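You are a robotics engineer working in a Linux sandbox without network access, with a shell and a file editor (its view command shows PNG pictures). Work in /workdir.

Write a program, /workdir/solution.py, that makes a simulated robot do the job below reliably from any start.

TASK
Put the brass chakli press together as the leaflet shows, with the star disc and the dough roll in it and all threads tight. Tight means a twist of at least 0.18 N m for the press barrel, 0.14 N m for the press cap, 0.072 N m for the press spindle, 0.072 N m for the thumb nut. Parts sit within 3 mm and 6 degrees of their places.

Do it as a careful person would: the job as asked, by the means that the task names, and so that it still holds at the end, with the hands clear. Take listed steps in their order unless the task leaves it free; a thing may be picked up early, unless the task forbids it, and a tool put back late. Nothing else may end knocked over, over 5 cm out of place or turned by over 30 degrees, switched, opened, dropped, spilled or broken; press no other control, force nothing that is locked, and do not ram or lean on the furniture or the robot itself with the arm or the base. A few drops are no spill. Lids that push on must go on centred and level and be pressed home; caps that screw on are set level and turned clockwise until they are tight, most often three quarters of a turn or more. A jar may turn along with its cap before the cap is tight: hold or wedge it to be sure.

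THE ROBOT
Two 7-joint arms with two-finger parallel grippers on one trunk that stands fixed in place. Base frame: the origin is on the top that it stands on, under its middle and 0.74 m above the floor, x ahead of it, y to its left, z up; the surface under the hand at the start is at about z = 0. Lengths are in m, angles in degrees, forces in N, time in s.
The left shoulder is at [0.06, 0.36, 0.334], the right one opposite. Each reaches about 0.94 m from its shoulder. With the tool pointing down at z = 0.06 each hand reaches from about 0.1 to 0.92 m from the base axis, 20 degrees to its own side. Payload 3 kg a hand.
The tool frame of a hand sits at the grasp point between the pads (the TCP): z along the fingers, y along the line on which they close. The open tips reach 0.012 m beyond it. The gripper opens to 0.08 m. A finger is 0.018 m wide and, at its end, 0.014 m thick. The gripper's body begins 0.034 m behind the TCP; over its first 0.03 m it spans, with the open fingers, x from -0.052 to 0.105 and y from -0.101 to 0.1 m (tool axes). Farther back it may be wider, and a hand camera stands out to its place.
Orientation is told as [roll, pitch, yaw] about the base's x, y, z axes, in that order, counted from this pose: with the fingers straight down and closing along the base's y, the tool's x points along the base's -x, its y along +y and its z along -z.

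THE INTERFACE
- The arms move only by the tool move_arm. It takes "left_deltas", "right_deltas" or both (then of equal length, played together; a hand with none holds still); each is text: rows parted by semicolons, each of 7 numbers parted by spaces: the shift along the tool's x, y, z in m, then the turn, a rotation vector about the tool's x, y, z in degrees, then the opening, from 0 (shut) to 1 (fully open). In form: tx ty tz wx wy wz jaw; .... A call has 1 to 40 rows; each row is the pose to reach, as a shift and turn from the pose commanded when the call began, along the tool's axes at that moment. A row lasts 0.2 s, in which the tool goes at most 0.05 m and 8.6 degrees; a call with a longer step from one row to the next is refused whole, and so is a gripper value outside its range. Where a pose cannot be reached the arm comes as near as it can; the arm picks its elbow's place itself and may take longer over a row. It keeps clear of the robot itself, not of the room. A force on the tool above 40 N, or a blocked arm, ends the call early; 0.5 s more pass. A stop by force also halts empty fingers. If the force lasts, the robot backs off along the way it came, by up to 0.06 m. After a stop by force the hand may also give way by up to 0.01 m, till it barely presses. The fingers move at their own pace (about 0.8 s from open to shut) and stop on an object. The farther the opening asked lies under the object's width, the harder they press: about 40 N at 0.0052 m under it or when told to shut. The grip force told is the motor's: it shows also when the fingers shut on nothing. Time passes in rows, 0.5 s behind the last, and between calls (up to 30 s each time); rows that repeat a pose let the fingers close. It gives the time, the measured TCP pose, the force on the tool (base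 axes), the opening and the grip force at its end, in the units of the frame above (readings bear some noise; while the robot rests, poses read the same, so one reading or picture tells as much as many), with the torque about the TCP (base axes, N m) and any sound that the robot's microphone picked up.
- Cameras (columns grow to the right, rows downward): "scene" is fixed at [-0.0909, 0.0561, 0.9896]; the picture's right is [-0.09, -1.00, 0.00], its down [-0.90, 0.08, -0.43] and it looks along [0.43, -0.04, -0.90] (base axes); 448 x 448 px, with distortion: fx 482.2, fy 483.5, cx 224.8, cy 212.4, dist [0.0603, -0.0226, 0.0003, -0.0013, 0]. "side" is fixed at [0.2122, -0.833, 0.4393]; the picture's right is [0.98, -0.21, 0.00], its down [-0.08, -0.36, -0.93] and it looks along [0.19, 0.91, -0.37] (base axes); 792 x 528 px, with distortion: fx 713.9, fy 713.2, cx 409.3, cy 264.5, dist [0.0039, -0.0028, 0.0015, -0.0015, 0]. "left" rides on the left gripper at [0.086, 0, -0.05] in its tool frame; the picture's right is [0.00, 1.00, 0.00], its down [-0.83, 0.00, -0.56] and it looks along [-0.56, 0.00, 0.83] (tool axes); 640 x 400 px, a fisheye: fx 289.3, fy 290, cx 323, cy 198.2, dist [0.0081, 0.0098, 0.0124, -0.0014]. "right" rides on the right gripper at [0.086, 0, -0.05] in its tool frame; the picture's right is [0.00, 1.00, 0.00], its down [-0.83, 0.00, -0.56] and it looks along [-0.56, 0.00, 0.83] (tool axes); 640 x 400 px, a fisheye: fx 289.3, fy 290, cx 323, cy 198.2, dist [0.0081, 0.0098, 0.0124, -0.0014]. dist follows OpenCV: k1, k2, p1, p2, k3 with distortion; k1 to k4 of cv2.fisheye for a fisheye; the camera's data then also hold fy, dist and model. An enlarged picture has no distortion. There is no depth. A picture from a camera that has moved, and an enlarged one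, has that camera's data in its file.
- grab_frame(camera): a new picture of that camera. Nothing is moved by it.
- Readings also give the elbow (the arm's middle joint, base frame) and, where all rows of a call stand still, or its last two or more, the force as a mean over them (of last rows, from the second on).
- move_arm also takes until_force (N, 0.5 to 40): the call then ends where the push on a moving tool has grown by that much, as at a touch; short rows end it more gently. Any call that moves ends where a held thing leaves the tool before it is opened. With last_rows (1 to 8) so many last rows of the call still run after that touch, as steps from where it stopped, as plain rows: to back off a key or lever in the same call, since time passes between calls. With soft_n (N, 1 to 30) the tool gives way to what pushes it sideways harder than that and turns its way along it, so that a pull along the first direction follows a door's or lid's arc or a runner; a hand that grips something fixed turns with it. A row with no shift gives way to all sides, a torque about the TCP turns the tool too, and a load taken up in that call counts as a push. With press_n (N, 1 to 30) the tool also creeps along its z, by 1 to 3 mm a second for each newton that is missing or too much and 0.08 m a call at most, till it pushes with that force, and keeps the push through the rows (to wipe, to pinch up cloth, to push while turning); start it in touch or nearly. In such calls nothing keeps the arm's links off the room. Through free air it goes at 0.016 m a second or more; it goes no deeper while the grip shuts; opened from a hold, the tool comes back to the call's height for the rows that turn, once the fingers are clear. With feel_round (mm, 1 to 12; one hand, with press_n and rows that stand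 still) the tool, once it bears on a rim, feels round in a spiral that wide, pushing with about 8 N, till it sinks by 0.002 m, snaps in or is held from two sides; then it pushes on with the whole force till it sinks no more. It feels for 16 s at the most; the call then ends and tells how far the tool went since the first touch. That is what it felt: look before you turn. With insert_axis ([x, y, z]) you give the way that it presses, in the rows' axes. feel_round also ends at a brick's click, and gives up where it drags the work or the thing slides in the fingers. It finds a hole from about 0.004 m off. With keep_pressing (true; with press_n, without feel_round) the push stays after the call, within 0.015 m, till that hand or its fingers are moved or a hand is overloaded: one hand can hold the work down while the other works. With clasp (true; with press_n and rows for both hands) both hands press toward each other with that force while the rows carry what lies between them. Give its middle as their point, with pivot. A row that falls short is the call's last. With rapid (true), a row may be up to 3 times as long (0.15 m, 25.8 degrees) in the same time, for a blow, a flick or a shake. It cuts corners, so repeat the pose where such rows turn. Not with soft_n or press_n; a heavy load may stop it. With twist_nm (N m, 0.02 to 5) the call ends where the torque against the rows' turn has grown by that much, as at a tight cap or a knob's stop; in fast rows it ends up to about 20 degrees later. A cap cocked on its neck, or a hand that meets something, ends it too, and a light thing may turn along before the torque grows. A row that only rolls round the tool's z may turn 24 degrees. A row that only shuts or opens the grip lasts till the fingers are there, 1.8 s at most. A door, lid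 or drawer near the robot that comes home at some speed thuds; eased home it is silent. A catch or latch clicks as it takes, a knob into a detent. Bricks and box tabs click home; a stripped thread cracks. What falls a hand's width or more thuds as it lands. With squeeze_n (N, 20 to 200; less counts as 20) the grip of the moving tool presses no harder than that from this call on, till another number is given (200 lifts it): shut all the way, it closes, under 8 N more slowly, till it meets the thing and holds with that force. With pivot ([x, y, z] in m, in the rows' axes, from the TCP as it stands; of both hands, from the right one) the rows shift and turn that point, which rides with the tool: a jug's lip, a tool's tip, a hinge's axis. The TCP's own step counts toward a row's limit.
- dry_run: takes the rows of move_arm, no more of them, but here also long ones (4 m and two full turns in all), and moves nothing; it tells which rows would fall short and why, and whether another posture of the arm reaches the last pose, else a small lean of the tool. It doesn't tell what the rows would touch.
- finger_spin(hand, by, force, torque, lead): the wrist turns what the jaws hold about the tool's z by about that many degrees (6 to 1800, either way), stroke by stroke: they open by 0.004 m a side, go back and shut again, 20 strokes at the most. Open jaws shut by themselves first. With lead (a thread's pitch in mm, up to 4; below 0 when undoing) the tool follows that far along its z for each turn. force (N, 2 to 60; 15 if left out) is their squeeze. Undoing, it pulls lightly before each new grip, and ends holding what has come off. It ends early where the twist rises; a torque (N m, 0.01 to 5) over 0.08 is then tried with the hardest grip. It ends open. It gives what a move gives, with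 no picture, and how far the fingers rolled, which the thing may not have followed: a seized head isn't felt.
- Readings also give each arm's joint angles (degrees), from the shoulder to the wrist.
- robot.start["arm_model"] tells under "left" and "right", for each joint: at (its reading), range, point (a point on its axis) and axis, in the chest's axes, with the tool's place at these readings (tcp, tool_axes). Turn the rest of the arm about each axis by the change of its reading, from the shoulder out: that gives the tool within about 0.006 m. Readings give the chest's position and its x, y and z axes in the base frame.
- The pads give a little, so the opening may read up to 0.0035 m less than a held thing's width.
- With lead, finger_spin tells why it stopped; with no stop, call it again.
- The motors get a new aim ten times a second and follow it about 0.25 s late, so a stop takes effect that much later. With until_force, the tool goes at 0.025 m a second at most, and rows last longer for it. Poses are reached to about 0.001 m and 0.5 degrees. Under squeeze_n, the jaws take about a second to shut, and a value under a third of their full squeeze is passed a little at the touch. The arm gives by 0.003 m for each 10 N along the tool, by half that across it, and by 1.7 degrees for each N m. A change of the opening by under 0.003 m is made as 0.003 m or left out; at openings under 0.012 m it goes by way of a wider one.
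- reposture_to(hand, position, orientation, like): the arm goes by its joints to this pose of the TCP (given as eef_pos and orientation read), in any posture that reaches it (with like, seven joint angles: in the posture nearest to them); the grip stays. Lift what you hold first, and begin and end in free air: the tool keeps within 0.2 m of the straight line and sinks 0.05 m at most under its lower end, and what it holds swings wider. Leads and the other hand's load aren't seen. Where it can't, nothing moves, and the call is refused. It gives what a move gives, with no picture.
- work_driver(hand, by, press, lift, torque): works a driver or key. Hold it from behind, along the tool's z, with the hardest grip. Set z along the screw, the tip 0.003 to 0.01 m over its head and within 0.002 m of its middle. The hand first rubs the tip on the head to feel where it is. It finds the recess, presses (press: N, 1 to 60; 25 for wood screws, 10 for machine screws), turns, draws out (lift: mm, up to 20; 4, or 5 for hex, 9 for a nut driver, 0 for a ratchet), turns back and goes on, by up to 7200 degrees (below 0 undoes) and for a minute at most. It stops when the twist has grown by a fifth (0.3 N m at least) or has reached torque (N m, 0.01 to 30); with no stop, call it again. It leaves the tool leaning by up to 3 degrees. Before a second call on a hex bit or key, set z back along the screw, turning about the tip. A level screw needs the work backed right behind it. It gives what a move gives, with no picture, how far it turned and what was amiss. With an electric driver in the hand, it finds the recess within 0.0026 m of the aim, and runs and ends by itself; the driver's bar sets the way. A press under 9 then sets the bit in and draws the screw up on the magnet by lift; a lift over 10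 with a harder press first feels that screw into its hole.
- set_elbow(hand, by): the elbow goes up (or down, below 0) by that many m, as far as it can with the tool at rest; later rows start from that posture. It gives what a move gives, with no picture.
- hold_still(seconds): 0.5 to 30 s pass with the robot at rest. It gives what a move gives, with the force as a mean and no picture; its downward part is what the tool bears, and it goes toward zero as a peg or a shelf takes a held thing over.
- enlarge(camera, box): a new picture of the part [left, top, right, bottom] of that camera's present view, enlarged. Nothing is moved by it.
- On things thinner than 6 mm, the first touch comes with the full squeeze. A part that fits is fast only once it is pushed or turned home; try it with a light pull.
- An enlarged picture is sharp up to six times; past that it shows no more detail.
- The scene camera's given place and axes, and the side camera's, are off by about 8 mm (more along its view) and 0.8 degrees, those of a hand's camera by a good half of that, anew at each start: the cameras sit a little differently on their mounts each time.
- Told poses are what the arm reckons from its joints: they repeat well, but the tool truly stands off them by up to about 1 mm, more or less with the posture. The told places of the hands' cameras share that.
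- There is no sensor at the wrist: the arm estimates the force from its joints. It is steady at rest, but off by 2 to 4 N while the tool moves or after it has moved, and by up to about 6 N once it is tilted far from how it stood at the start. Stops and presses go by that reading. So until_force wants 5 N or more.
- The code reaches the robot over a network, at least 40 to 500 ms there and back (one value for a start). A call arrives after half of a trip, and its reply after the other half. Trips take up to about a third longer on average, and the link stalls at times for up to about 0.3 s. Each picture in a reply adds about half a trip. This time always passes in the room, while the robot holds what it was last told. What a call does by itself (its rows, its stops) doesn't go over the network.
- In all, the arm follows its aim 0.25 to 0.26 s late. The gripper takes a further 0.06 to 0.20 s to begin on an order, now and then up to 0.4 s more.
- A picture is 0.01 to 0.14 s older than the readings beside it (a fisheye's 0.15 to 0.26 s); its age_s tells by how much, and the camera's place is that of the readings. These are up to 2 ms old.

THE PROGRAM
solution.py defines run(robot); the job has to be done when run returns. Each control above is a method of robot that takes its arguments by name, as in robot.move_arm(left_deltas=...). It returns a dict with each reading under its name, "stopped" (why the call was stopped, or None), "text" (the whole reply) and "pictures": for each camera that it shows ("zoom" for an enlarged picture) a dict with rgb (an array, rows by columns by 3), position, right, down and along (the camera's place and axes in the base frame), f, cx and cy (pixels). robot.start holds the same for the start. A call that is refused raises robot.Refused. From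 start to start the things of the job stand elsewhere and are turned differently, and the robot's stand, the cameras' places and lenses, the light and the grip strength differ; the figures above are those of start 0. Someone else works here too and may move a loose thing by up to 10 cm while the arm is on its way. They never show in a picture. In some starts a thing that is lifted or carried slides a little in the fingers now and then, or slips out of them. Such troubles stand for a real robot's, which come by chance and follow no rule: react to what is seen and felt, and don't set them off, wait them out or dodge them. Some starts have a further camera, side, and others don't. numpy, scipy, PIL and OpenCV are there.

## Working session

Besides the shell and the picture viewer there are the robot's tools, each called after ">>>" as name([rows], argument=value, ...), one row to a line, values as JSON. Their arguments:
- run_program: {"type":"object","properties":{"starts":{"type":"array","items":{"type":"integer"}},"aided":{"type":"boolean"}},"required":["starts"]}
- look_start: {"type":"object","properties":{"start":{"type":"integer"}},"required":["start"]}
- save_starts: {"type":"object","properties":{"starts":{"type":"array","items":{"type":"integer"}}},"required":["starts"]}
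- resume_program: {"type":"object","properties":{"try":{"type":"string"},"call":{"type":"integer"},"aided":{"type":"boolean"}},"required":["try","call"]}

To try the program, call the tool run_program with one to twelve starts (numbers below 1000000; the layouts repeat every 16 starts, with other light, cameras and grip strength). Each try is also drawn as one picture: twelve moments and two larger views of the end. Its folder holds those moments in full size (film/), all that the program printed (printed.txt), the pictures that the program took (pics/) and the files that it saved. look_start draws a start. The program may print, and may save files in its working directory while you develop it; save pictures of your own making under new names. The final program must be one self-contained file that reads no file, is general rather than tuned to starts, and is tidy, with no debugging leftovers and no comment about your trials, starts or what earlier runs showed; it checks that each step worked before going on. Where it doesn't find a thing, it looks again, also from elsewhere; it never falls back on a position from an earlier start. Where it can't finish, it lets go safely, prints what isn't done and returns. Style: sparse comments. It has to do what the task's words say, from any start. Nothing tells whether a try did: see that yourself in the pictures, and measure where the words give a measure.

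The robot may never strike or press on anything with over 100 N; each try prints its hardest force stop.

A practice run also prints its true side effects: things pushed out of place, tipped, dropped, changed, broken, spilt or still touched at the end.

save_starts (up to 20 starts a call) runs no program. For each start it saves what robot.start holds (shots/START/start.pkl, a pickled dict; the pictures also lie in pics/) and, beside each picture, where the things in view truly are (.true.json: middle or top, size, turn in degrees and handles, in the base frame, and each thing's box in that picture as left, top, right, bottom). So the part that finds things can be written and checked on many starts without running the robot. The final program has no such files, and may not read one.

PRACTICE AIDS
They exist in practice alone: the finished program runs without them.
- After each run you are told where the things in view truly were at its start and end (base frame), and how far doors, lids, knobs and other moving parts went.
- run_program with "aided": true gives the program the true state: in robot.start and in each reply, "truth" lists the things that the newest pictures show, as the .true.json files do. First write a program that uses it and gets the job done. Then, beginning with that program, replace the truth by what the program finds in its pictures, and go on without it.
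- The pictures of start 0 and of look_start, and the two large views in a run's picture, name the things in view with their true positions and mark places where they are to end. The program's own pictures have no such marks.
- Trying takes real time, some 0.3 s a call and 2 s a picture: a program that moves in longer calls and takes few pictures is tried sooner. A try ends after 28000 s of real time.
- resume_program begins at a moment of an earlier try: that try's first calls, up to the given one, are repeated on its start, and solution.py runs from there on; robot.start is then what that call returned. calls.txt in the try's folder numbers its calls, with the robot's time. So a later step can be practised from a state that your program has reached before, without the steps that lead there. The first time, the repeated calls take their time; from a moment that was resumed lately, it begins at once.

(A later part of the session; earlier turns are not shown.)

```bash
cd /workdir && cat src/g_motion.py && cat dev/dbg.py && cat dev/sum.sh && ls
```

```text
# ---------------------------------------------------------------- keeping clear

def hand_balls(gap):
    """The gripper as balls (x, y, z, radius) in the tool's frame; the pads come first."""
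    half = gap / 2 / MM
    pads = [(x, side * (half + y), z, 3) for side in (-1, 1) for x in (-6, 0, 6) for y in (3, 11) for z in (9, 2, -5)]
    rest = [(x, side * (half + y), z, 7) for side in (-1, 1) for x in (-4, 4)
            for y, z in ((13, -13), (15, -21), (10, -29), (20, -29))]
    rest += [(x, y, -44, 10) for x in (-12, 12) for y in range(-91, 92, 14)]
    rest += [(x, y, z, 18) for y in range(-84, 85, 21) for z in (-55, -78, -100)
             for x in (np.interp(abs(y), (16, 84), (-34, -12)), np.interp(abs(y), (40, 84), (17, 11)))]
    rest += [(93, 0, -61, 25), (62, 0, -78, 12), (42, 0, -85, 12), (-40, 35, -135, 28), (-40, -35, -135, 28)]
    return np.array(pads + rest) * MM


PAD_BALLS = 36
POST = np.array([(0.02, 0, 0.04, 0.07), (0.035, 0, 0.09, 0.05)] + [(0, 0, z, 0.045) for z in np.arange(0.12, 0.9, 0.04)])


def between(points, radii, balls):
    squares = np.sum(points ** 2, -1)[..., None] + np.sum(balls[:, :3] ** 2, -1) - 2 * points @ balls[:, :3].T
    return (np.sqrt(np.maximum(squares, 0)) - balls[:, 3]).min(axis=-1) - radii


class Room:
    """What is known to stand on the table, and the ways round it."""

    def __init__(self, hands):
        self.hands = hands
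        self.leaflet = None
        self.boards, self.stands, self.things, self.press = [], [], [], []
        feet = [(*hand.arm.shoulder[:2], z, 0.104) for hand in hands for z in np.arange(0.0, 0.19, 0.03)]
        self.solid = np.vstack([POST, feet] + [hand.arm.column for hand in hands])
        self.barred = {hand: [] for hand in hands}
        self.setbacks, self.dice = 0, np.random.default_rng(0)

    def whim(self, size=None):
        """A chance cost, so that what has failed is not done again in just the same way."""
        return 0.5 * min(self.setbacks, 3) * self.dice.random(size)

    def workers(self):
        """The hands that can work at the press, each with a handicap: near its shoulder an arm folds up too far."""
        apart = {hand: norm((self.press[0].where[:3, 3] - hand.arm.shoulder)[:2]) for hand in self.hands}
        return {hand: 3 * ramp(distance, 0.45, 0.33) for hand, distance in apart.items() if distance > 0.33}

    def clearance(self, points, radii, skip=(), floor=True, extra=None):
        """The least distance of each set of balls from the table, the robot's trunk and all things.

        An extra thing stands in for the known one of its shape.
        """
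        radii = np.broadcast_to(radii, points.shape[:-1])
        room = np.minimum(points[..., 2] - radii if floor else np.inf, between(points, radii, self.solid))
        if self.leaflet is not None:
            unseen_corner = np.max([0.38 - points[..., 0], 0.55 - np.abs(points[..., 1]), points[..., 2] - 0.4], axis=0)
            behind_leaflet = self.leaflet.middle[0] + 0.09 - points[..., 0]
            room = np.minimum(room, np.minimum(unseen_corner, behind_leaflet) - radii)
        things = [t for t in self.things if extra is None or t.shape is not extra.shape]
        for thing in [self.leaflet, *self.boards, *self.stands, *things, extra, *self.press]:
            if thing is not None and thing.shape not in skip:
                near = norm(points - thing.middle) - radii < thing.shape.reach + 0.1
                room[near] = np.minimum(room[near], thing.distance(points[near]) - radii[near])
        return room.min(axis=-1)

    def tool_clearance(self, tools, gap, load=None, **options):
        balls = hand_balls(gap)
        if load is not None:
            points = apply(load.where, load.shape.points[::9])
            balls = np.vstack([balls, np.column_stack([points, np.zeros(len(points))])])
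        tools = np.asarray(tools)
        return np.concatenate([self.clearance(balls[:, :3] @ part[:, :3, :3].transpose(0, 2, 1) + part[:, None, :3, 3],
                                              balls[:, 3], **options) for part in np.array_split(tools, len(tools) // 200 + 1)])

    def arm_clearance(self, hand, postures, beside=None):
        """How far an arm stays from the room, itself and the other arm, as that stands or in a posture beside it."""
        arm, other = hand.arm, hand.other
        idle = other.joints if beside is None else beside
        links, tools = arm.balls(postures), arm.forward(postures)
        balls = hand_balls(FULL_GAP)[PAD_BALLS::3]
        palm = balls[:, :3] @ tools[:, :3, :3].transpose(0, 2, 1) + tools[:, None, :3, 3]
        outer = arm.link_of > 3
        room = self.clearance(links[:, outer], arm.radii[outer])
        room = np.minimum(room, between(links, arm.radii, POST).min(axis=1))
        neighbour = np.vstack([np.c_[other.arm.balls(idle)[0], other.arm.radii],
                               np.c_[apply(other.arm.forward(idle)[0], balls[:, :3]), balls[:, 3]]])
        for points, radii in ((links, arm.radii), (palm, balls[:, 3])):
            room = np.minimum(room, between(points, radii, neighbour).min(axis=1) - 0.012)
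        inner = slice(0, 10)
        own = norm(palm[:, :, None] - links[:, None, inner]) - balls[:, 3, None] - arm.radii[inner]
        return np.minimum(room, own.min(axis=(1, 2)))

    def allowed(self, hand, postures):
        """Which postures are not among those that the arm has failed to get to."""
        return np.all(np.abs(postures[:, None] - np.reshape(self.barred[hand], (-1, 7))).max(axis=2) > 4, axis=1)

    def postures(self, hand, paths, near=None, beside=PARKED):
        """For each path of tool poses the easiest clear postures along it, and a cost (inf where there are none)."""
        paths = np.asarray(paths)
        q, cost = hand.arm.postures(paths[:, 0])
        kinds = cost.shape[1]
        q, cost = q.reshape(-1, 7), cost.ravel()
        if near is not None:
            cost = cost + norm((q - near) * (1, 1, 1, 1, 1, 1, 0.4)) / 150
        along = np.repeat(q[:, None], paths.shape[1], axis=1)
        for k in range(paths.shape[1]):
            live = np.flatnonzero(np.isfinite(cost))
            if len(live) == 0:
                break
            if k:
                along[live, k], reached = hand.arm.solve(paths[live // kinds, k], along[live, k - 1], rounds=8)
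                fine = reached & (hand.arm.margin(along[live, k]).min(axis=1) > 2.5)
                cost[live] += np.where(fine, np.maximum(0, hand.arm.strain(along[live, k]) - cost[live]), np.inf)
            room = self.arm_clearance(hand, along[live, k], beside)
            cost[live] += np.where((room > 0.004) & self.allowed(hand, along[live, k]), 1 - ramp(room, 0.004, 0.03), np.inf)
        best = cost.reshape(-1, kinds).argmin(axis=1) + kinds * np.arange(len(paths))
        return along[best], cost[best]

    def passable(self, hand, a, b, margin):
        count = int(np.abs(b - a).max() / 2.5) + 2
        postures = np.linspace(a, b, count)
        tools = hand.arm.forward(postures)
        places = tools[:, :3, 3]
        needed = np.minimum(margin + 0.1 * norm(places - places[0]), margin + 0.1 * norm(places - places[-1]))
        return bool(places[:, 2].min() > min(places[0, 2], places[-1, 2], 0.35) - 0.02
                    and np.all(self.tool_clearance(tools, hand.opening, hand.load) >= np.minimum(needed, 0.025))
                    and np.all(self.arm_clearance(hand, postures) >= min(margin, 0.002)))

    def stops(self, hand, ends, scatter):
        """Clear postures that may lie on a way between two others: above and behind them, or at random round them."""
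        arm, tools = hand.arm, hand.arm.forward(ends)
        if scatter:
            aside = [pose(offset) @ tool for tool in tools for offset in self.dice.normal((0, 0, 0.08), 0.08, (10, 3))]
            others = np.repeat(ends, 10, axis=0) + self.dice.normal(0, 20, (20, 7))
        else:
            aside = [shift(z=rise) @ tool @ shift(z=-back) for tool in tools
                     for rise, back in ((0.05, 0), (0.12, 0), (0.22, 0), (0, 0.08))]
            sides = (tools[:, 1, 3].mean(), *tools[:, 1, 3])
            found, cost = self.postures(hand, [[pointing_down((x, y, z), 0)] for x in (0.3, 0.42) for y in sides for z in (0.3, 0.42)])
            others = [PARKED] + [np.append(q[0, :6], ends[:, 6].mean()) for q in found[np.isfinite(cost)]]
        found, reached = arm.solve(np.array(aside), np.repeat(ends, len(aside) // 2, axis=0), 0.5, 20)
        found = np.vstack([found[reached], others])
        return found[(self.tool_clearance(arm.forward(found), hand.opening, hand.load) > 0.012) & self.allowed(hand, found)
                     & (self.arm_clearance(hand, found) > 0.003) & (arm.margin(found).min(axis=1) > 3)]

    def route(self, hand, goal):
        """Postures that lead to the goal without a touch. A leg is checked only once it lies on the shortest way."""
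        stops, clear, blocked = np.array([hand.joints, goal]), set(), []
        margin = min(0.008, self.tool_clearance(hand.arm.forward(stops), hand.opening, hand.load).min() - 0.002,
                     self.arm_clearance(hand, stops).min() - 0.002)
        for round_ in range(4):
            if round_:
                stops = np.vstack([stops, self.stops(hand, stops[:2], round_ > 1)])
            lengths = np.abs(stops[:, None] - stops).max(axis=2) + 25
            while len(blocked) < 600:
                for a, b in blocked:
                    lengths[a, b] = lengths[b, a] = np.inf
                after, way = dijkstra(lengths, indices=1, return_predecessors=True)[1], [0]
                while after[way[-1]] >= 0:
                    way.append(after[way[-1]])
                if len(way) == 1:
                    break
                for leg in zip(way, way[1:]):
                    if leg not in clear and not self.passable(hand, *stops[list(leg)], margin):
                        blocked.append(leg)
                        break
                    clear.add(leg)
                else:
                    return stops[way[1:]]
        self.barred[hand].append(goal)
        raise Trouble(f"no clear way for the {hand.name} arm")

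    def drive(self, hand, goal):
        if np.abs(goal - hand.joints).max() > (3.0 if goal is PARKED else 0.3):
            for posture in self.route(hand, goal):
                try:
                    hand.repose(posture)
                except Refusal:
                    self.barred[hand].append(posture)
                    raise

    def travel(self, hand, goal):
        self.drive(hand.other, PARKED)
        self.drive(hand, goal)

    def look(self, hand, points, margin):
        holders = [t for t in self.stands if t.shape is HOLDER]
        return hand.look(points, margin, [*self.things, *self.press, *holders])

    def circle(self, hand, tools, swing):
        """Two clear postures at the lowest of some tool poses, with the wrist rolled between them, or None."""
        paths = np.array([[tool @ turn(EZ, roll) for roll in (0, swing / 2, swing)] for tool in tools])
        near = self.tool_clearance(paths.reshape(-1, 4, 4), hand.opening, hand.load)
        paths = paths[near.reshape(-1, 3).min(axis=1) > 0.012]
        if len(paths):
            postures, cost = self.postures(hand, paths, hand.joints)
            if np.isfinite(cost.min()):
                return postures[np.argmin(cost + 20 * paths[:, 0, 2, 3] + self.whim(len(cost))), [0, 2]]
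        return None

    def vantage(self, hand, eyes, target):
        """The easiest clear posture in which the camera looks at the target from one of the given places."""
        tools = np.array([frame(eye, np.subtract(target, eye)) @ turn(EZ, roll) @ turn(EX, -10) @ inverse(LENS)
                          for eye in eyes for roll in range(0, 360, 30)])
        tools = tools[self.tool_clearance(tools, hand.opening, hand.load) > 0.02]
        if len(tools):
            found, cost = self.postures(hand, tools[:, None], hand.joints)
            cost = cost + (angle(tools[:, :3, 2], -EZ) / 45) ** 2
            if np.isfinite(cost.min()):
                return found[cost.argmin(), 0]
        raise Trouble(f"the {hand.name} camera cannot get to look there")


# ---- development helpers (not part of the final program)
import pickle, time, os, sys
np.set_printoptions(precision=4, suppress=True, linewidth=220)
TRUTH = {}
CALLS = [0]
VIEWS = [0]
_call = Hand.call
def _logged(self, control, **a):
    CALLS[0] += 1
    try:
        r = _call(self, control, **a)
    except Trouble as e:
        log('   #%d %s REFUSED %s like %s now %s' % (CALLS[0], control, e, np.round(a.get('like', 0)), state(self))); raise
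    for t in r.get('truth', []): TRUTH[t['name']] = t
    if control not in ('enlarge', 'dry_run'):
        opts = {k: v for k, v in a.items() if not k.endswith('deltas') and k not in ('hand', 'position', 'orientation', 'like')}
        last = [v.split('; ') for k, v in a.items() if k.endswith('deltas')]
        last = '%d rows to %s' % (len(last[0]), ' '.join('%g' % round(float(x), 4 if i < 3 else 2) for i, x in enumerate(last[0][-1].split()))) if last else ''
        log('   #%d %s %s %s -> %s' % (CALLS[0], control, last, opts or '', state(self, r)), quiet=True)
    elif control == 'dry_run':
        log('   #%d dry_run %s' % (CALLS[0], r['text']), quiet=True)
    return r
Hand.call = _logged
_STD = ('eef_pos', 'orientation', 'contact_force', 'wrist_torque', 'finger_gap', 'grip_force', 'joint angles', 'elbow', 'mean force')
def state(h, r=None):
    L = h.readings; n = h.name
    extra = {k: v for k, v in (r or {}).items() if not k.endswith(_STD) and not k.startswith('chest') and 'joints allow' not in k and k not in ('time', 'text', 'truth', 'pictures', 'stopped')}
    extra = {k: str(v)[:150] for k, v in extra.items() if not k.startswith(('head pan', 'stopped', 'stops so', 'taken'))}
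    return '%s t%.1f p%s o%s F%s Tz%.2f gap%.4f g%.1f q%s %s %s' % (n[0], L['time'], L[n+'_eef_pos'], L[n+'_orientation'], L[n+'_contact_force'], h.roll_torque, h.gap, L[n+'_grip_force'], [round(a) for a in L[n+'_joint angles']], ('STOP ' + L['stopped'].replace('the commanded pose', 'cmd')[8:120]) if L['stopped'] else '', extra or '')
def log(*a, quiet=True):
    with open('log.txt', 'a') as f: print(*a, file=f)
    if not quiet: print(*a)
_look = Hand.look
def _saved_look(self, *a, **k):
    v = _look(self, *a, **k); VIEWS[0] += 1; v.number = VIEWS[0]
    pickle.dump(dict(rgb=cv2.imencode('.png', v.rgb)[1], f=v.f, centre=v.centre, hand=self.name, mount=self.mount, tool=v.tool, gap=v.gap, shades=v.shades, others=[(t.shape.name, t.where) for t in v.others], colours=self.colours, joints=self.joints, truth=dict(TRUTH), call=CALLS[0]), open('v%03d.pkl' % VIEWS[0], 'wb'))
    log('   #%d view %d' % (CALLS[0], VIEWS[0]))
    return v
Hand.look = _saved_look
def truth(name):
    return [t for n, t in TRUTH.items() if name in n and 'board' not in n and 'leaflet' not in n][0]
def make_hands(robot):
    for t in robot.start.get('truth', []): TRUTH[t['name']] = t
    readings = dict(robot.start)
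    L, R = Hand(robot, 'left', readings), Hand(robot, 'right', readings)
    L.other, R.other = R, L
    return L, R
def best_q(h, T):
    q, s = h.arm.postures([T]); i = s[0].argmin()
    return q[0, i] if np.isfinite(s[0, i]) else None
SHAPES = {s.name: s for s in (RING, DISC, SPARE, BARREL, DOUGH, PISTON, CAP, SPINDLE, CRANK, NUT, BOARD, HOLDER, PEDESTAL, LEAFLET)}
def desc(t):
    return '%-10s foot %s lean %.1f axis %s head %.1f q %.2f' % (t.shape.name, np.round(t.where[:3, 3]*1000, 1), lean(t.where), np.round(t.where[:3, 2], 3), heading(t.where), t.quality)
def _pack(t): return None if t is None else (t.shape.name, t.where.copy(), t.quality)
def _unpack(p): return None if p is None else Thing(SHAPES[p[0]], p[1], p[2])
def checkpoint(job, name):
    job.hands[0].rest(); r = job.room
    d = dict(call=CALLS[0], views=VIEWS[0], busy=job.busy and job.busy.name, leaflet=_pack(r.leaflet), truth=dict(TRUTH),
             lists={k: [_pack(t) for t in getattr(r, k)] for k in ('boards', 'stands', 'things', 'press')},
             extra={k: v for k, v in vars(job).items() if k not in ('hands', 'room', 'busy')},
             hands=[dict(idle=h.idle_twists, mount=h.mount, colours=h.colours, opening=h.opening, load=_pack(h.load), arm=vars(h.arm), lens=h.lens, picture_size=h.picture_size, side=h.side) for h in job.hands])
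    pickle.dump(d, open('state_%s.pkl' % name, 'wb')); log('CHECKPOINT', name, 'call', CALLS[0], 't', job.hands[0].readings['time'])
def restore(robot, run, name):
    d = pickle.load(open('/workdir/runs/%s/state_%s.pkl' % (run, name), 'rb'))
    job = Builder.__new__(Builder); readings = dict(robot.start); job.hands = []
    for n, hd in zip(HANDS, d['hands']):
        h = Hand.__new__(Hand); vars(h).update(hd); h.sunk = 0.0; h.pick = None; h.idle_twists = hd.get('idle', []); h.robot, h.name, h.readings, h.load = robot, n, readings, _unpack(hd['load'])
        arm = Kinematics.__new__(Kinematics); vars(arm).update(hd['arm']); arm.link_of, arm.centres, arm.radii = arm._link_balls(); h.arm = arm; job.hands.append(h)
    job.hands[0].other, job.hands[1].other = job.hands[::-1]
    job.room = Room(job.hands); job.room.leaflet = _unpack(d['leaflet']); vars(job).update(d['extra'])
    for k, v in d['lists'].items(): setattr(job.room, k, [_unpack(p) for p in v])
    job.busy = job.hands[HANDS.index(d['busy'])]; CALLS[0], VIEWS[0] = d['call'], d['views']; TRUTH.update(d['truth'])
    return job
def _trace(cls, name):
    f = getattr(cls, name)
    def g(self, *a, **k):
        t0 = time.process_time(); log('>> %s %s' % (name, ' '.join(getattr(getattr(x, 'shape', None), 'name', '') or getattr(x, 'name', '') for x in a)))
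        try: r = f(self, *a, **k)
        except Trouble as e: log('<< %s TROUBLE %s' % (name, e)); raise
        out = [x for x in (r if isinstance(r, tuple) else (r,)) if isinstance(x, (Thing, Pick))]
        if name == 'feel_twist': log('TWIST P%d n%d %.3f' % (a[1], len(r), np.mean(r or [0])))
        if name == 'measure_load': out = [a[0].load]
        if name == 'take_stock': out = self.room.things
        log('<< %s %.1fs %s' % (name, time.process_time()-t0, ('\n      ' if len(out) > 2 else ' | ').join(desc(x) if isinstance(x, Thing) else 'pick %s cost %.1f around %d slant %d open %.0f' % (x.hand.name, x.cost, x.grip.around, x.grip.slant, x.opening*1000) for x in out)))
        return r
    setattr(cls, name, g)
for _c in (Scout, Porter, Builder):
    for _n in [n for n, f in vars(_c).items() if callable(f) and n not in ('__init__', 'known', 'note', 'forget', 'holding', 'press_top', 'place_press', 'views_from', 'close_views', 'axis', 'foot', 'work_points', 'lower', 'fresh_hold', 'wind_back', 'recentre')]: _trace(_c, _n)
_fit = fit
def fit(thing, views, *a, **k):
    r = _fit(thing, views, *a, **k)
    if sys._getframe(1).f_code.co_name not in ('refit', 'find_furniture', 'locate_press', '<genexpr>', '<listcomp>'): log('      fit(%s) %s' % (sys._getframe(1).f_code.co_name, desc(r)))
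    return r
def tell(h, *names):
    h.call('grab_frame', camera='scene') if 0 else h.look(h.tool[:3, 3] - (0, 0, 0.03), 0.07)
    for n in names:
        t = truth(n); log('  truth', {k: v for k, v in t.items() if k not in ('size', 'box')}, quiet=False)
#!/bin/bash
# sum.sh RUN... : one screen per run
for r in "$@"; do echo "== $r"; grep -h "TWIST\|TROUBLE\|CHECKPOINT\|<< examine\|STOP.*force on the tool.*above\|sound" /workdir/runs/$r/log.txt | sed 's/axis \[[^]]*\]//; s/  */ /g' | awk '/TROUBLE/{k=$0; sub(/^<< [a-z_]* /,"",k); if(k==last) next; last=k} !/TROUBLE/{last=""} {print}' | cut -c1-150; done
__pycache__
dev
pics
runs
shots
solution.py
src
start0
```

```bash
cd /workdir && ls runs | tail -30 && for s in 0 11 13 1; do echo "=== $s"; cat runs/060_start$s/printed.txt | cut -c1-900; done; grep -n ">> lock" -A60 runs/060_start0/log.txt | cut -c1-330 | grep -v "view" | head -90
```

```text
054_start4
054_start5
055_start10
055_start2
055_start7
055_start8
056_start10
056_start12
056_start6
056_start7
057_start12
058_start12
059_start0
059_start1
059_start11
059_start12
059_start13
059_start14
059_start15
059_start26
059_start6
059_start8
060_start0
060_start1
060_start11
060_start12
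060_start13
060_start14
060_start15
060_start9
=== 0
G 40 39 F [-0.9 -0.9 -5.5] [ 4.2  0.3 -0.8] before 3/-6 0.19,0.11
stop at 12 5/1 0.24,-0.18
13:0.56,-0.52 17:0.89,-0.75 [9/0] 20:0.97,-0.80 22:1.28,-1.03 [12/0] 26:1.20,-0.92 29:1.18,-0.93 [14/0] 32:0.93,-0.79 36:0.74,-0.57 [14/0] 39:0.67,-0.65 42:0.37,-0.27 [14/1] 45:0.50,-0.24 46:1.05,-0.70 [14/1] 49:1.68,-1.26 53:1.22,-0.84 [15/1] 56:1.00,-0.74 59:1.06,-0.75 [15/0]
end 15/0 [0.224, 0.032, 0.054] 1
dropped from 0.06 130/-5 [0.263, 0.05, 0.029] 90
=== 11
G 33 33 F [-0.8  0.2 -5.5] [ 0.2  3.4 -1. ] before 2/-12 -0.02,0.35
stop at 19 7/-1 -0.15,0.24
21:0.31,-0.30 24:0.50,-0.50 [7/1] 26:0.59,-0.72 30:0.85,-0.78 [10/1] 34:0.45,-0.77 37:0.62,-0.70 [11/1] 41:0.06,-0.17 44:0.07,0.10 [11/0] 45:0.72,-0.71 48:1.02,-0.90 [12/0] 52:0.27,-0.19 54:0.78,-0.81 [12/0] 58:0.86,-0.91 60:0.86,-1.00 [12/1] 64:0.63,-0.78 66:0.73,-0.87 [12/1]
end 13/0 [0.234, -0.016, 0.007] 0
dropped from 0.06 13/0 [0.233, -0.016, 0.007] 0
=== 13
Setback: reposture_to was refused: it found no way there; nothing moved.
G 37 36 F [ 0.   0.  -9.7] [ 1.4  0.9 -1.1] before 6/-11 -0.05,-0.22
stop at 4 3/-6 -0.27,-0.01
5:0.12,-0.29 9:0.08,-0.32 [7/-4] 12:0.24,-0.35 14:0.37,-0.42 [9/0] 17:0.40,-0.56 21:0.56,-0.66 [13/0] 24:0.57,-0.66 27:0.45,-0.66 [13/0] 29:0.53,-0.86 32:0.81,-1.04 [17/0] 35:1.30,-1.29 39:1.01,-0.84 [19/0] 42:1.06,-0.93 45:0.77,-0.82 [20/0] 48:0.79,-0.88 51:0.68,-0.69 [20/1]
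end 20/0 [0.282, 0.032, 0.007] 0
dropped from 0.16 21/0 [0.283, 0.033, 0.007] 0
=== 1
Setback: the piston slipped out of the hand.
G 43 43 F [-1.  -2.1 -6. ] [ 0.9  0.8 -4.3] before 2/-7 -0.14,-0.11
stop at 6 4/-3 -0.19,0.17
8:0.20,-0.29 12:0.20,-0.38 [5/0] 14:0.50,-0.63 18:0.76,-0.84 [9/0] 20:1.13,-1.09 23:1.33,-1.41 [14/0] 26:1.84,-1.70 30:0.99,-1.10 [17/0] 33:1.04,-1.12 36:0.77,-0.92 [18/0] 39:0.73,-0.91 42:0.65,-0.67 [18/0] 46:0.32,-0.27 48:0.42,-0.49 [18/0] 50:0.83,-1.00 52:1.12,-1.29 [18/0]
end 18/0 [0.287, 0.135, 0.007] 0
dropped from 0.16 17/0 [0.286, 0.135, 0.007] 0
717:>> lock left
718-   #384 move_arm 1 rows to 0 0 0 0 0 0 1  -> l t656.8 p[0.2362, 0.0291, 0.1822] o[0.1, 0.0, 140.2] F[0.2, 0.0, 0.4] Tz-0.21 gap0.0796 g0.1 q[57, -14, 6, 160, 3, 34, -160]  
719->> wind_for left  
720-   #385 reposture_to   -> l t661.9 p[0.2361, 0.0294, 0.1818] o[0.2, -0.2, -45.3] F[0.2, 0.4, 0.0] Tz-0.28 gap0.0796 g0.1 q[54, -14, 9, 160, 4, 34, 14]  
721-<< wind_for 0.0s 
722-   #386 move_arm 9 rows to -0 -0.0003 0.0428 0.2 0.2 0 1 {'until_force': 8.0} -> l t664.4 p[0.2357, 0.029, 0.1393] o[-0.2, 0.3, -44.8] F[0.2, 0.6, 1.1] Tz-0.31 gap0.0796 g0.2 q[53, -6, 9, 161, 3, 26, 15]  
723-   #387 move_arm 4 rows to -0.0002 0.0003 0.0063 -0.2 -0.3 0.5 1 {'until_force': 8.0} -> l t665.9 p[0.2359, 0.0292, 0.1326] o[0.2, -0.1, -45.4] F[0.8, -1.0, 1.5] Tz-0.31 gap0.0796 g0.1 q[53, -5, 10, 161, 2, 24, 16]  
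724-   #388 move_arm 2 rows to -0.0002 0.0001 0.0026 0.2 0.1 -0.1 1 {'until_force': 8.0} -> l t667.1 p[0.2367, 0.0287, 0.1305] o[-0.2, 0.2, -45.4] F[0.2, -0.6, 1.2] Tz-0.32 gap0.0796 g0.1 q[53, -5, 9, 161, 2, 24, 15]  
725-   #389 move_arm 7 rows to 0.0004 -0 0.0315 -0.2 -0.2 0 1 {'until_force': 8.0} -> l t669.2 p[0.2362, 0.0291, 0.0992] o[-0.2, -0.2, -45.4] F[0.8, 1.4, 1.0] Tz-0.33 gap0.0796 g0.0 q[52, 2, 9, 161, 0, 17, 17]  
726-   #390 move_arm 4 rows to 0.0001 -0 0.0062 -0.2 0.2 -0 1 {'until_force': 8.0} -> l t670.8 p[0.2362, 0.0293, 0.093] o[0.2, 0.1, -45.4] F[-0.7, 0.9, 0.9] Tz-0.33 gap0.0796 g0.0 q[52, 3, 9, 160, -2, 17, 18]  
727-   #391 move_arm 3 rows to -0.0001 -0.0002 0.003 0.2 -0.1 -0 1 {'until_force': 8.0} -> l t672.1 p[0.2361, 0.0293, 0.0895] o[-0.2, -0.2, -45.5] F[0.0, 0.0, 0.5] Tz-0.39 gap0.0796 g0.0 q[52, 4, 9, 161, -2, 15, 18]  
728->> raised left
729-<< raised 0.0s 
730-   #392 move_arm 1 rows to 0 0 0 0 0 0 0  -> l t674.0 p[0.2362, 0.0294, 0.0895] o[-0.2, -0.2, -45.4] F[0.1, 0.1, 0.6] Tz-0.40 gap0.0574 g39.6 q[52, 4, 9, 161, -2, 15, 18]  
731-   #393 move_arm 3 rows to -0 -0.0002 -0.012 0 0 0.1 0  -> l t675.3 p[0.2356, 0.0295, 0.1019] o[-0.2, -0.2, -45.4] F[0.5, 0.3, -5.6] Tz-0.24 gap0.0574 g40.3 q[52, 1, 10, 161, 0, 18, 17]  
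732-   #394 move_arm 10 rows to -0.001 -0.0003 -0.1476 0 0 0.1 0  -> l t678.0 p[0.2359, 0.0288, 0.2499] o[-0.3, -0.2, -45.4] F[-1.1, -1.4, -5.6] Tz-0.11 gap0.0574 g39.6 q[56, -24, 7, 156, 4, 47, 14]  
733->> ring_held right
734-<< ring_held 0.0s 
735->> ways_to_ring right 
736-<< ways_to_ring 0.2s 
737-   #395 move_arm 1 rows to 0 0 0 0 0 0 1  -> r t679.7 p[0.2616, -0.2864, 0.6723] o[0.1, -0.1, 64.9] F[1.2, -1.1, -1.9] Tz0.06 gap0.0800 g0.1 q[20, -45, 0, 105, 0, 120, -45]  
738-   #396 reposture_to   -> r t683.3 p[0.2972, -0.0221, 0.1731] o[-0.1, -84.5, 140.2] F[3.9, -1.9, 0.5] Tz-0.31 gap0.0800 g0.0 q[4, 23, 23, 137, 62, 86, -157]  
739-   #397 reposture_to   -> r t684.5 p[0.236, 0.0291, 0.1654] o[0.2, -84.4, 139.9] F[4.3, 0.4, -0.8] Tz-0.48 gap0.0800 g0.0 q[9, 23, 29, 141, 71, 80, -159]  
740-   #398 move_arm 1 rows to 0 0 0 0 0 0 0  -> r t686.3 p[0.2358, 0.0289, 0.1653] o[0.5, -84.4, 139.7] F[4.2, 0.2, -0.7] Tz-0.48 gap0.0569 g40.2 q[9, 23, 29, 141, 71, 80, -159]  
741-   #399 hold_still  {'seconds': 0.5} -> l t687.5 p[0.2361, 0.0286, 0.2493] o[-0.2, -0.2, -45.5] F[-0.9, -0.9, -5.5] Tz-0.19 gap0.0574 g40.3 q[56, -24, 7, 156, 4, 47, 14]  
742-   #400 grab_frame  {'camera': 'scene'} -> l t687.5 p[0.2361, 0.0286, 0.2493] o[-0.2, -0.2, -45.5] F[-0.9, -0.9, -5.5] Tz-0.19 gap0.0574 g40.3 q[56, -24, 7, 156, 4, 47, 14]  
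743-   #401 grab_frame  {'camera': 'left'} -> l t687.5 p[0.2361, 0.0286, 0.2493] o[-0.2, -0.2, -45.5] F[-0.9, -0.9, -5.5] Tz-0.19 gap0.0574 g40.3 q[56, -24, 7, 156, 4, 47, 14]  
744-   #402 move_arm 1 rows to 0 0 0 0 0 0 0 {'squeeze_n': 20} -> l t689.7 p[0.2361, 0.0287, 0.2493] o[-0.2, -0.2, -45.5] F[-1.0, -1.0, -5.6] Tz-0.18 gap0.0574 g19.5 q[56, -24, 7, 156, 4, 47, 14]  
745->> wring left
746-   #403 move_arm 40 rows to 0 0 0 0 0 120 0 {'twist_nm': 0.3} -> l t692.1 p[0.2359, 0.0289, 0.2494] o[-0.1, 0.0, -57.0] F[-0.8, -0.6, -5.4] Tz-0.24 gap0.0574 g20.0 q[57, -24, 5, 156, 3, 47, 3] STOP in row 5 (left hand): the torque grew by the amount asked; cmd is now the measured one 
747-<< wring 0.0s 
748-   #404 grab_frame  {'camera': 'scene'} -> l t692.1 p[0.2359, 0.0289, 0.2494] o[-0.1, 0.0, -57.0] F[-0.8, -0.6, -5.4] Tz-0.24 gap0.0574 g20.0 q[57, -24, 5, 156, 3, 47, 3] STOP in row 5 (left hand): the torque grew by the amount asked; cmd is now the measured one 
749-   #405 grab_frame  {'camera': 'left'} -> l t692.1 p[0.2359, 0.0289, 0.2494] o[-0.1, 0.0, -57.0] F[-0.8, -0.6, -5.4] Tz-0.24 gap0.0574 g20.0 q[57, -24, 5, 156, 3, 47, 3] STOP in row 5 (left hand): the torque grew by the amount asked; cmd is now the measured one 
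750-   #406 move_arm 2 rows to 0 0 0 0 0 3 0  -> l t694.0 p[0.236, 0.0291, 0.2493] o[-0.1, 0.0, -58.9] F[1.4, -2.5, -5.8] Tz-0.56 gap0.0574 g19.7 q[58, -24, 4, 156, 3, 47, 1]  
751-   #407 move_arm 2 rows to 0 0 0 0 0 3 0  -> l t695.1 p[0.236, 0.0291, 0.2492] o[-0.1, 0.0, -62.2] F[0.8, 0.8, -3.8] Tz-0.89 gap0.0574 g20.1 q[58, -24, 4, 156, 2, 47, -2]  
752-   #408 grab_frame  {'camera': 'scene'} -> l t695.1 p[0.236, 0.0291, 0.2492] o[-0.1, 0.0, -62.2] F[0.8, 0.8, -3.8] Tz-0.89 gap0.0574 g20.1 q[58, -24, 4, 156, 2, 47, -2]  
753-   #409 grab_frame  {'camera': 'left'} -> l t695.1 p[0.236, 0.0291, 0.2492] o[-0.1, 0.0, -62.2] F[0.8, 0.8, -3.8] Tz-0.89 gap0.0574 g20.1 q[58, -24, 4, 156, 2, 47, -2]  
754-   #410 move_arm 2 rows to 0 0 0 0 0 3 0  -> l t697.0 p[0.236, 0.0291, 0.2494] o[0.0, 0.0, -65.6] F[1.1, 1.1, -3.9] Tz-0.97 gap0.0576 g20.9 q[58, -24, 4, 156, 2, 47, -5]  
755-   #411 move_arm 2 rows to 0 0 0 0 0 3 0  -> l t698.1 p[0.2363, 0.0289, 0.2495] o[0.0, 0.0, -68.0] F[1.5, 1.0, -5.3] Tz-1.28 gap0.0578 g21.0 q[59, -24, 3, 156, 2, 47, -7]  
756-   #412 grab_frame  {'camera': 'scene'} -> l t698.1 p[0.2363, 0.0289, 0.2495] o[0.0, 0.0, -68.0] F[1.5, 1.0, -5.3] Tz-1.28 gap0.0578 g21.0 q[59, -24, 3, 156, 2, 47, -7]  
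757-   #413 grab_frame  {'camera': 'left'} -> l t698.1 p[0.2363, 0.0289, 0.2495] o[0.0, 0.0, -68.0] F[1.5, 1.0, -5.3] Tz-1.28 gap0.0578 g21.0 q[59, -24, 3, 156, 2, 47, -7]  
758-   #414 move_arm 2 rows to 0 0 0 0 0 3 0  -> l t700.0 p[0.2364, 0.029, 0.2495] o[0.0, 0.0, -71.9] F[1.7, 0.0, -6.9] Tz-1.20 gap0.0576 g20.4 q[60, -24, 2, 156, 1, 47, -11]  
759-   #415 move_arm 2 rows to 0 0 0 0 0 3 0  -> l t701.1 p[0.2363, 0.0289, 0.2494] o[0.1, -0.2, -74.2] F[3.2, 0.3, -7.7] Tz-1.18 gap0.0576 g21.0 q[60, -24, 2, 156, 1, 47, -13]  
760-   #416 grab_frame  {'camera': 'scene'} -> l t701.1 p[0.2363, 0.0289, 0.2494] o[0.1, -0.2, -74.2] F[3.2, 0.3, -7.7] Tz-1.18 gap0.0576 g21.0 q[60, -24, 2, 156, 1, 47, -13]  
761-   #417 grab_frame  {'camera': 'left'} -> l t701.1 p[0.2363, 0.0289, 0.2494] o[0.1, -0.2, -74.2] F[3.2, 0.3, -7.7] Tz-1.18 gap0.0576 g21.0 q[60, -24, 2, 156, 1, 47, -13]  
762-   #418 move_arm 2 rows to 0 0 0 0 0 3 0  -> l t702.9 p[0.2371, 0.0283, 0.2497] o[0.1, -0.1, -77.8] F[4.4, 0.6, -7.0] Tz-0.93 gap0.0576 g21.2 q[60, -24, 2, 156, 1, 47, -16]  
763-   #419 move_arm 2 rows to 0 0 0 0 0 3 0  -> l t704.0 p[0.2367, 0.0289, 0.2497] o[0.3, -0.4, -81.2] F[2.5, -0.5, -7.5] Tz-0.74 gap0.0576 g20.9 q[61, -24, 1, 157, 0, 47, -20]  
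764-   #420 grab_frame  {'camera': 'scene'} -> l t704.0 p[0.2367, 0.0289, 0.2497] o[0.3, -0.4, -81.2] F[2.5, -0.5, -7.5] Tz-0.74 gap0.0576 g20.9 q[61, -24, 1, 157, 0, 47, -20]  
765-   #421 grab_frame  {'camera': 'left'} -> l t704.0 p[0.2367, 0.0289, 0.2497] o[0.3, -0.4, -81.2] F[2.5, -0.5, -7.5] Tz-0.74 gap0.0576 g20.9 q[61, -24, 1, 157, 0, 47, -20]  
766-   #422 move_arm 2 rows to 0 0 0 0 0 3 0  -> l t705.9 p[0.2364, 0.0288, 0.2496] o[0.3, 0.0, -84.3] F[0.6, -0.1, -6.7] Tz-0.67 gap0.0576 g21.0 q[61, -24, 1, 156, 0, 47, -22]  
767-   #423 move_arm 2 rows to 0 0 0 0 0 3 0  -> l t707.0 p[0.2359, 0.0293, 0.2493] o[0.2, 0.2, -87.7] F[1.4, 0.8, -5.8] Tz-0.37 gap0.0576 g20.8 q[62, -24, 0, 156, 0, 47, -26]  
768-   #424 grab_frame  {'camera': 'scene'} -> l t707.0 p[0.2359, 0.0293, 0.2493] o[0.2, 0.2, -87.7] F[1.4, 0.8, -5.8] Tz-0.37 gap0.0576 g20.8 q[62, -24, 0, 156, 0, 47, -26]  
769-   #425 grab_frame  {'camera': 'left'} -> l t707.0 p[0.2359, 0.0293, 0.2493] o[0.2, 0.2, -87.7] F[1.4, 0.8, -5.8] Tz-0.37 gap0.0576 g20.8 q[62, -24, 0, 156, 0, 47, -26]  
770-   #426 move_arm 2 rows to 0 0 0 0 0 3 0  -> l t709.1 p[0.2363, 0.0292, 0.2494] o[0.0, 0.1, -90.3] F[-0.7, -1.3, -6.2] Tz-0.50 gap0.0576 g20.7 q[62, -24, 0, 156, 0, 47, -28]  
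771-   #427 move_arm 2 rows to 0 0 0 0 0 3 0  -> l t710.3 p[0.2367, 0.0295, 0.2493] o[0.0, 0.0, -91.8] F[-0.4, -0.6, -6.9] Tz-1.05 gap0.0576 g20.8 q[62, -24, -1, 156, 0, 47, -30]  
772-   #428 grab_frame  {'camera': 'scene'} -> l t710.3 p[0.2367, 0.0295, 0.2493] o[0.0, 0.0, -91.8] F[-0.4, -0.6, -6.9] Tz-1.05 gap0.0576 g20.8 q[62, -24, -1, 156, 0, 47, -30]  
773-   #429 grab_frame  {'camera': 'left'} -> l t710.3 p[0.2367, 0.0295, 0.2493] o[0.0, 0.0, -91.8] F[-0.4, -0.6, -6.9] Tz-1.05 gap0.0576 g20.8 q[62, -24, -1, 156, 0, 47, -30]  
774-   #430 move_arm 2 rows to 0 0 0 0 0 3 0  -> l t712.1 p[0.2363, 0.0295, 0.2491] o[0.1, 0.0, -94.6] F[-0.4, -1.4, -7.2] Tz-1.68 gap0.0576 g21.3 q[63, -24, -1, 156, -1, 47, -32]  
775-   #431 move_arm 2 rows to 0 0 0 0 0 3 0  -> l t713.3 p[0.2364, 0.0291, 0.2493] o[0.1, 0.1, -98.8] F[-0.6, -0.5, -6.0] Tz-1.22 gap0.0576 g21.1 q[64, -24, -2, 156, -1, 47, -36]  
776-   #432 grab_frame  {'camera': 'scene'} -> l t713.3 p[0.2364, 0.0291, 0.2493] o[0.1, 0.1, -98.8] F[-0.6, -0.5, -6.0] Tz-1.22 gap0.0576 g21.1 q[64, -24, -2, 156, -1, 47, -36]  
777-   #433 grab_frame  {'camera': 'left'} -> l t713.3 p[0.2364, 0.0291, 0.2493] o[0.1, 0.1, -98.8] F[-0.6, -0.5, -6.0] Tz-1.22 gap0.0576 g21.1 q[64, -24, -2, 156, -1, 47, -36]  
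```

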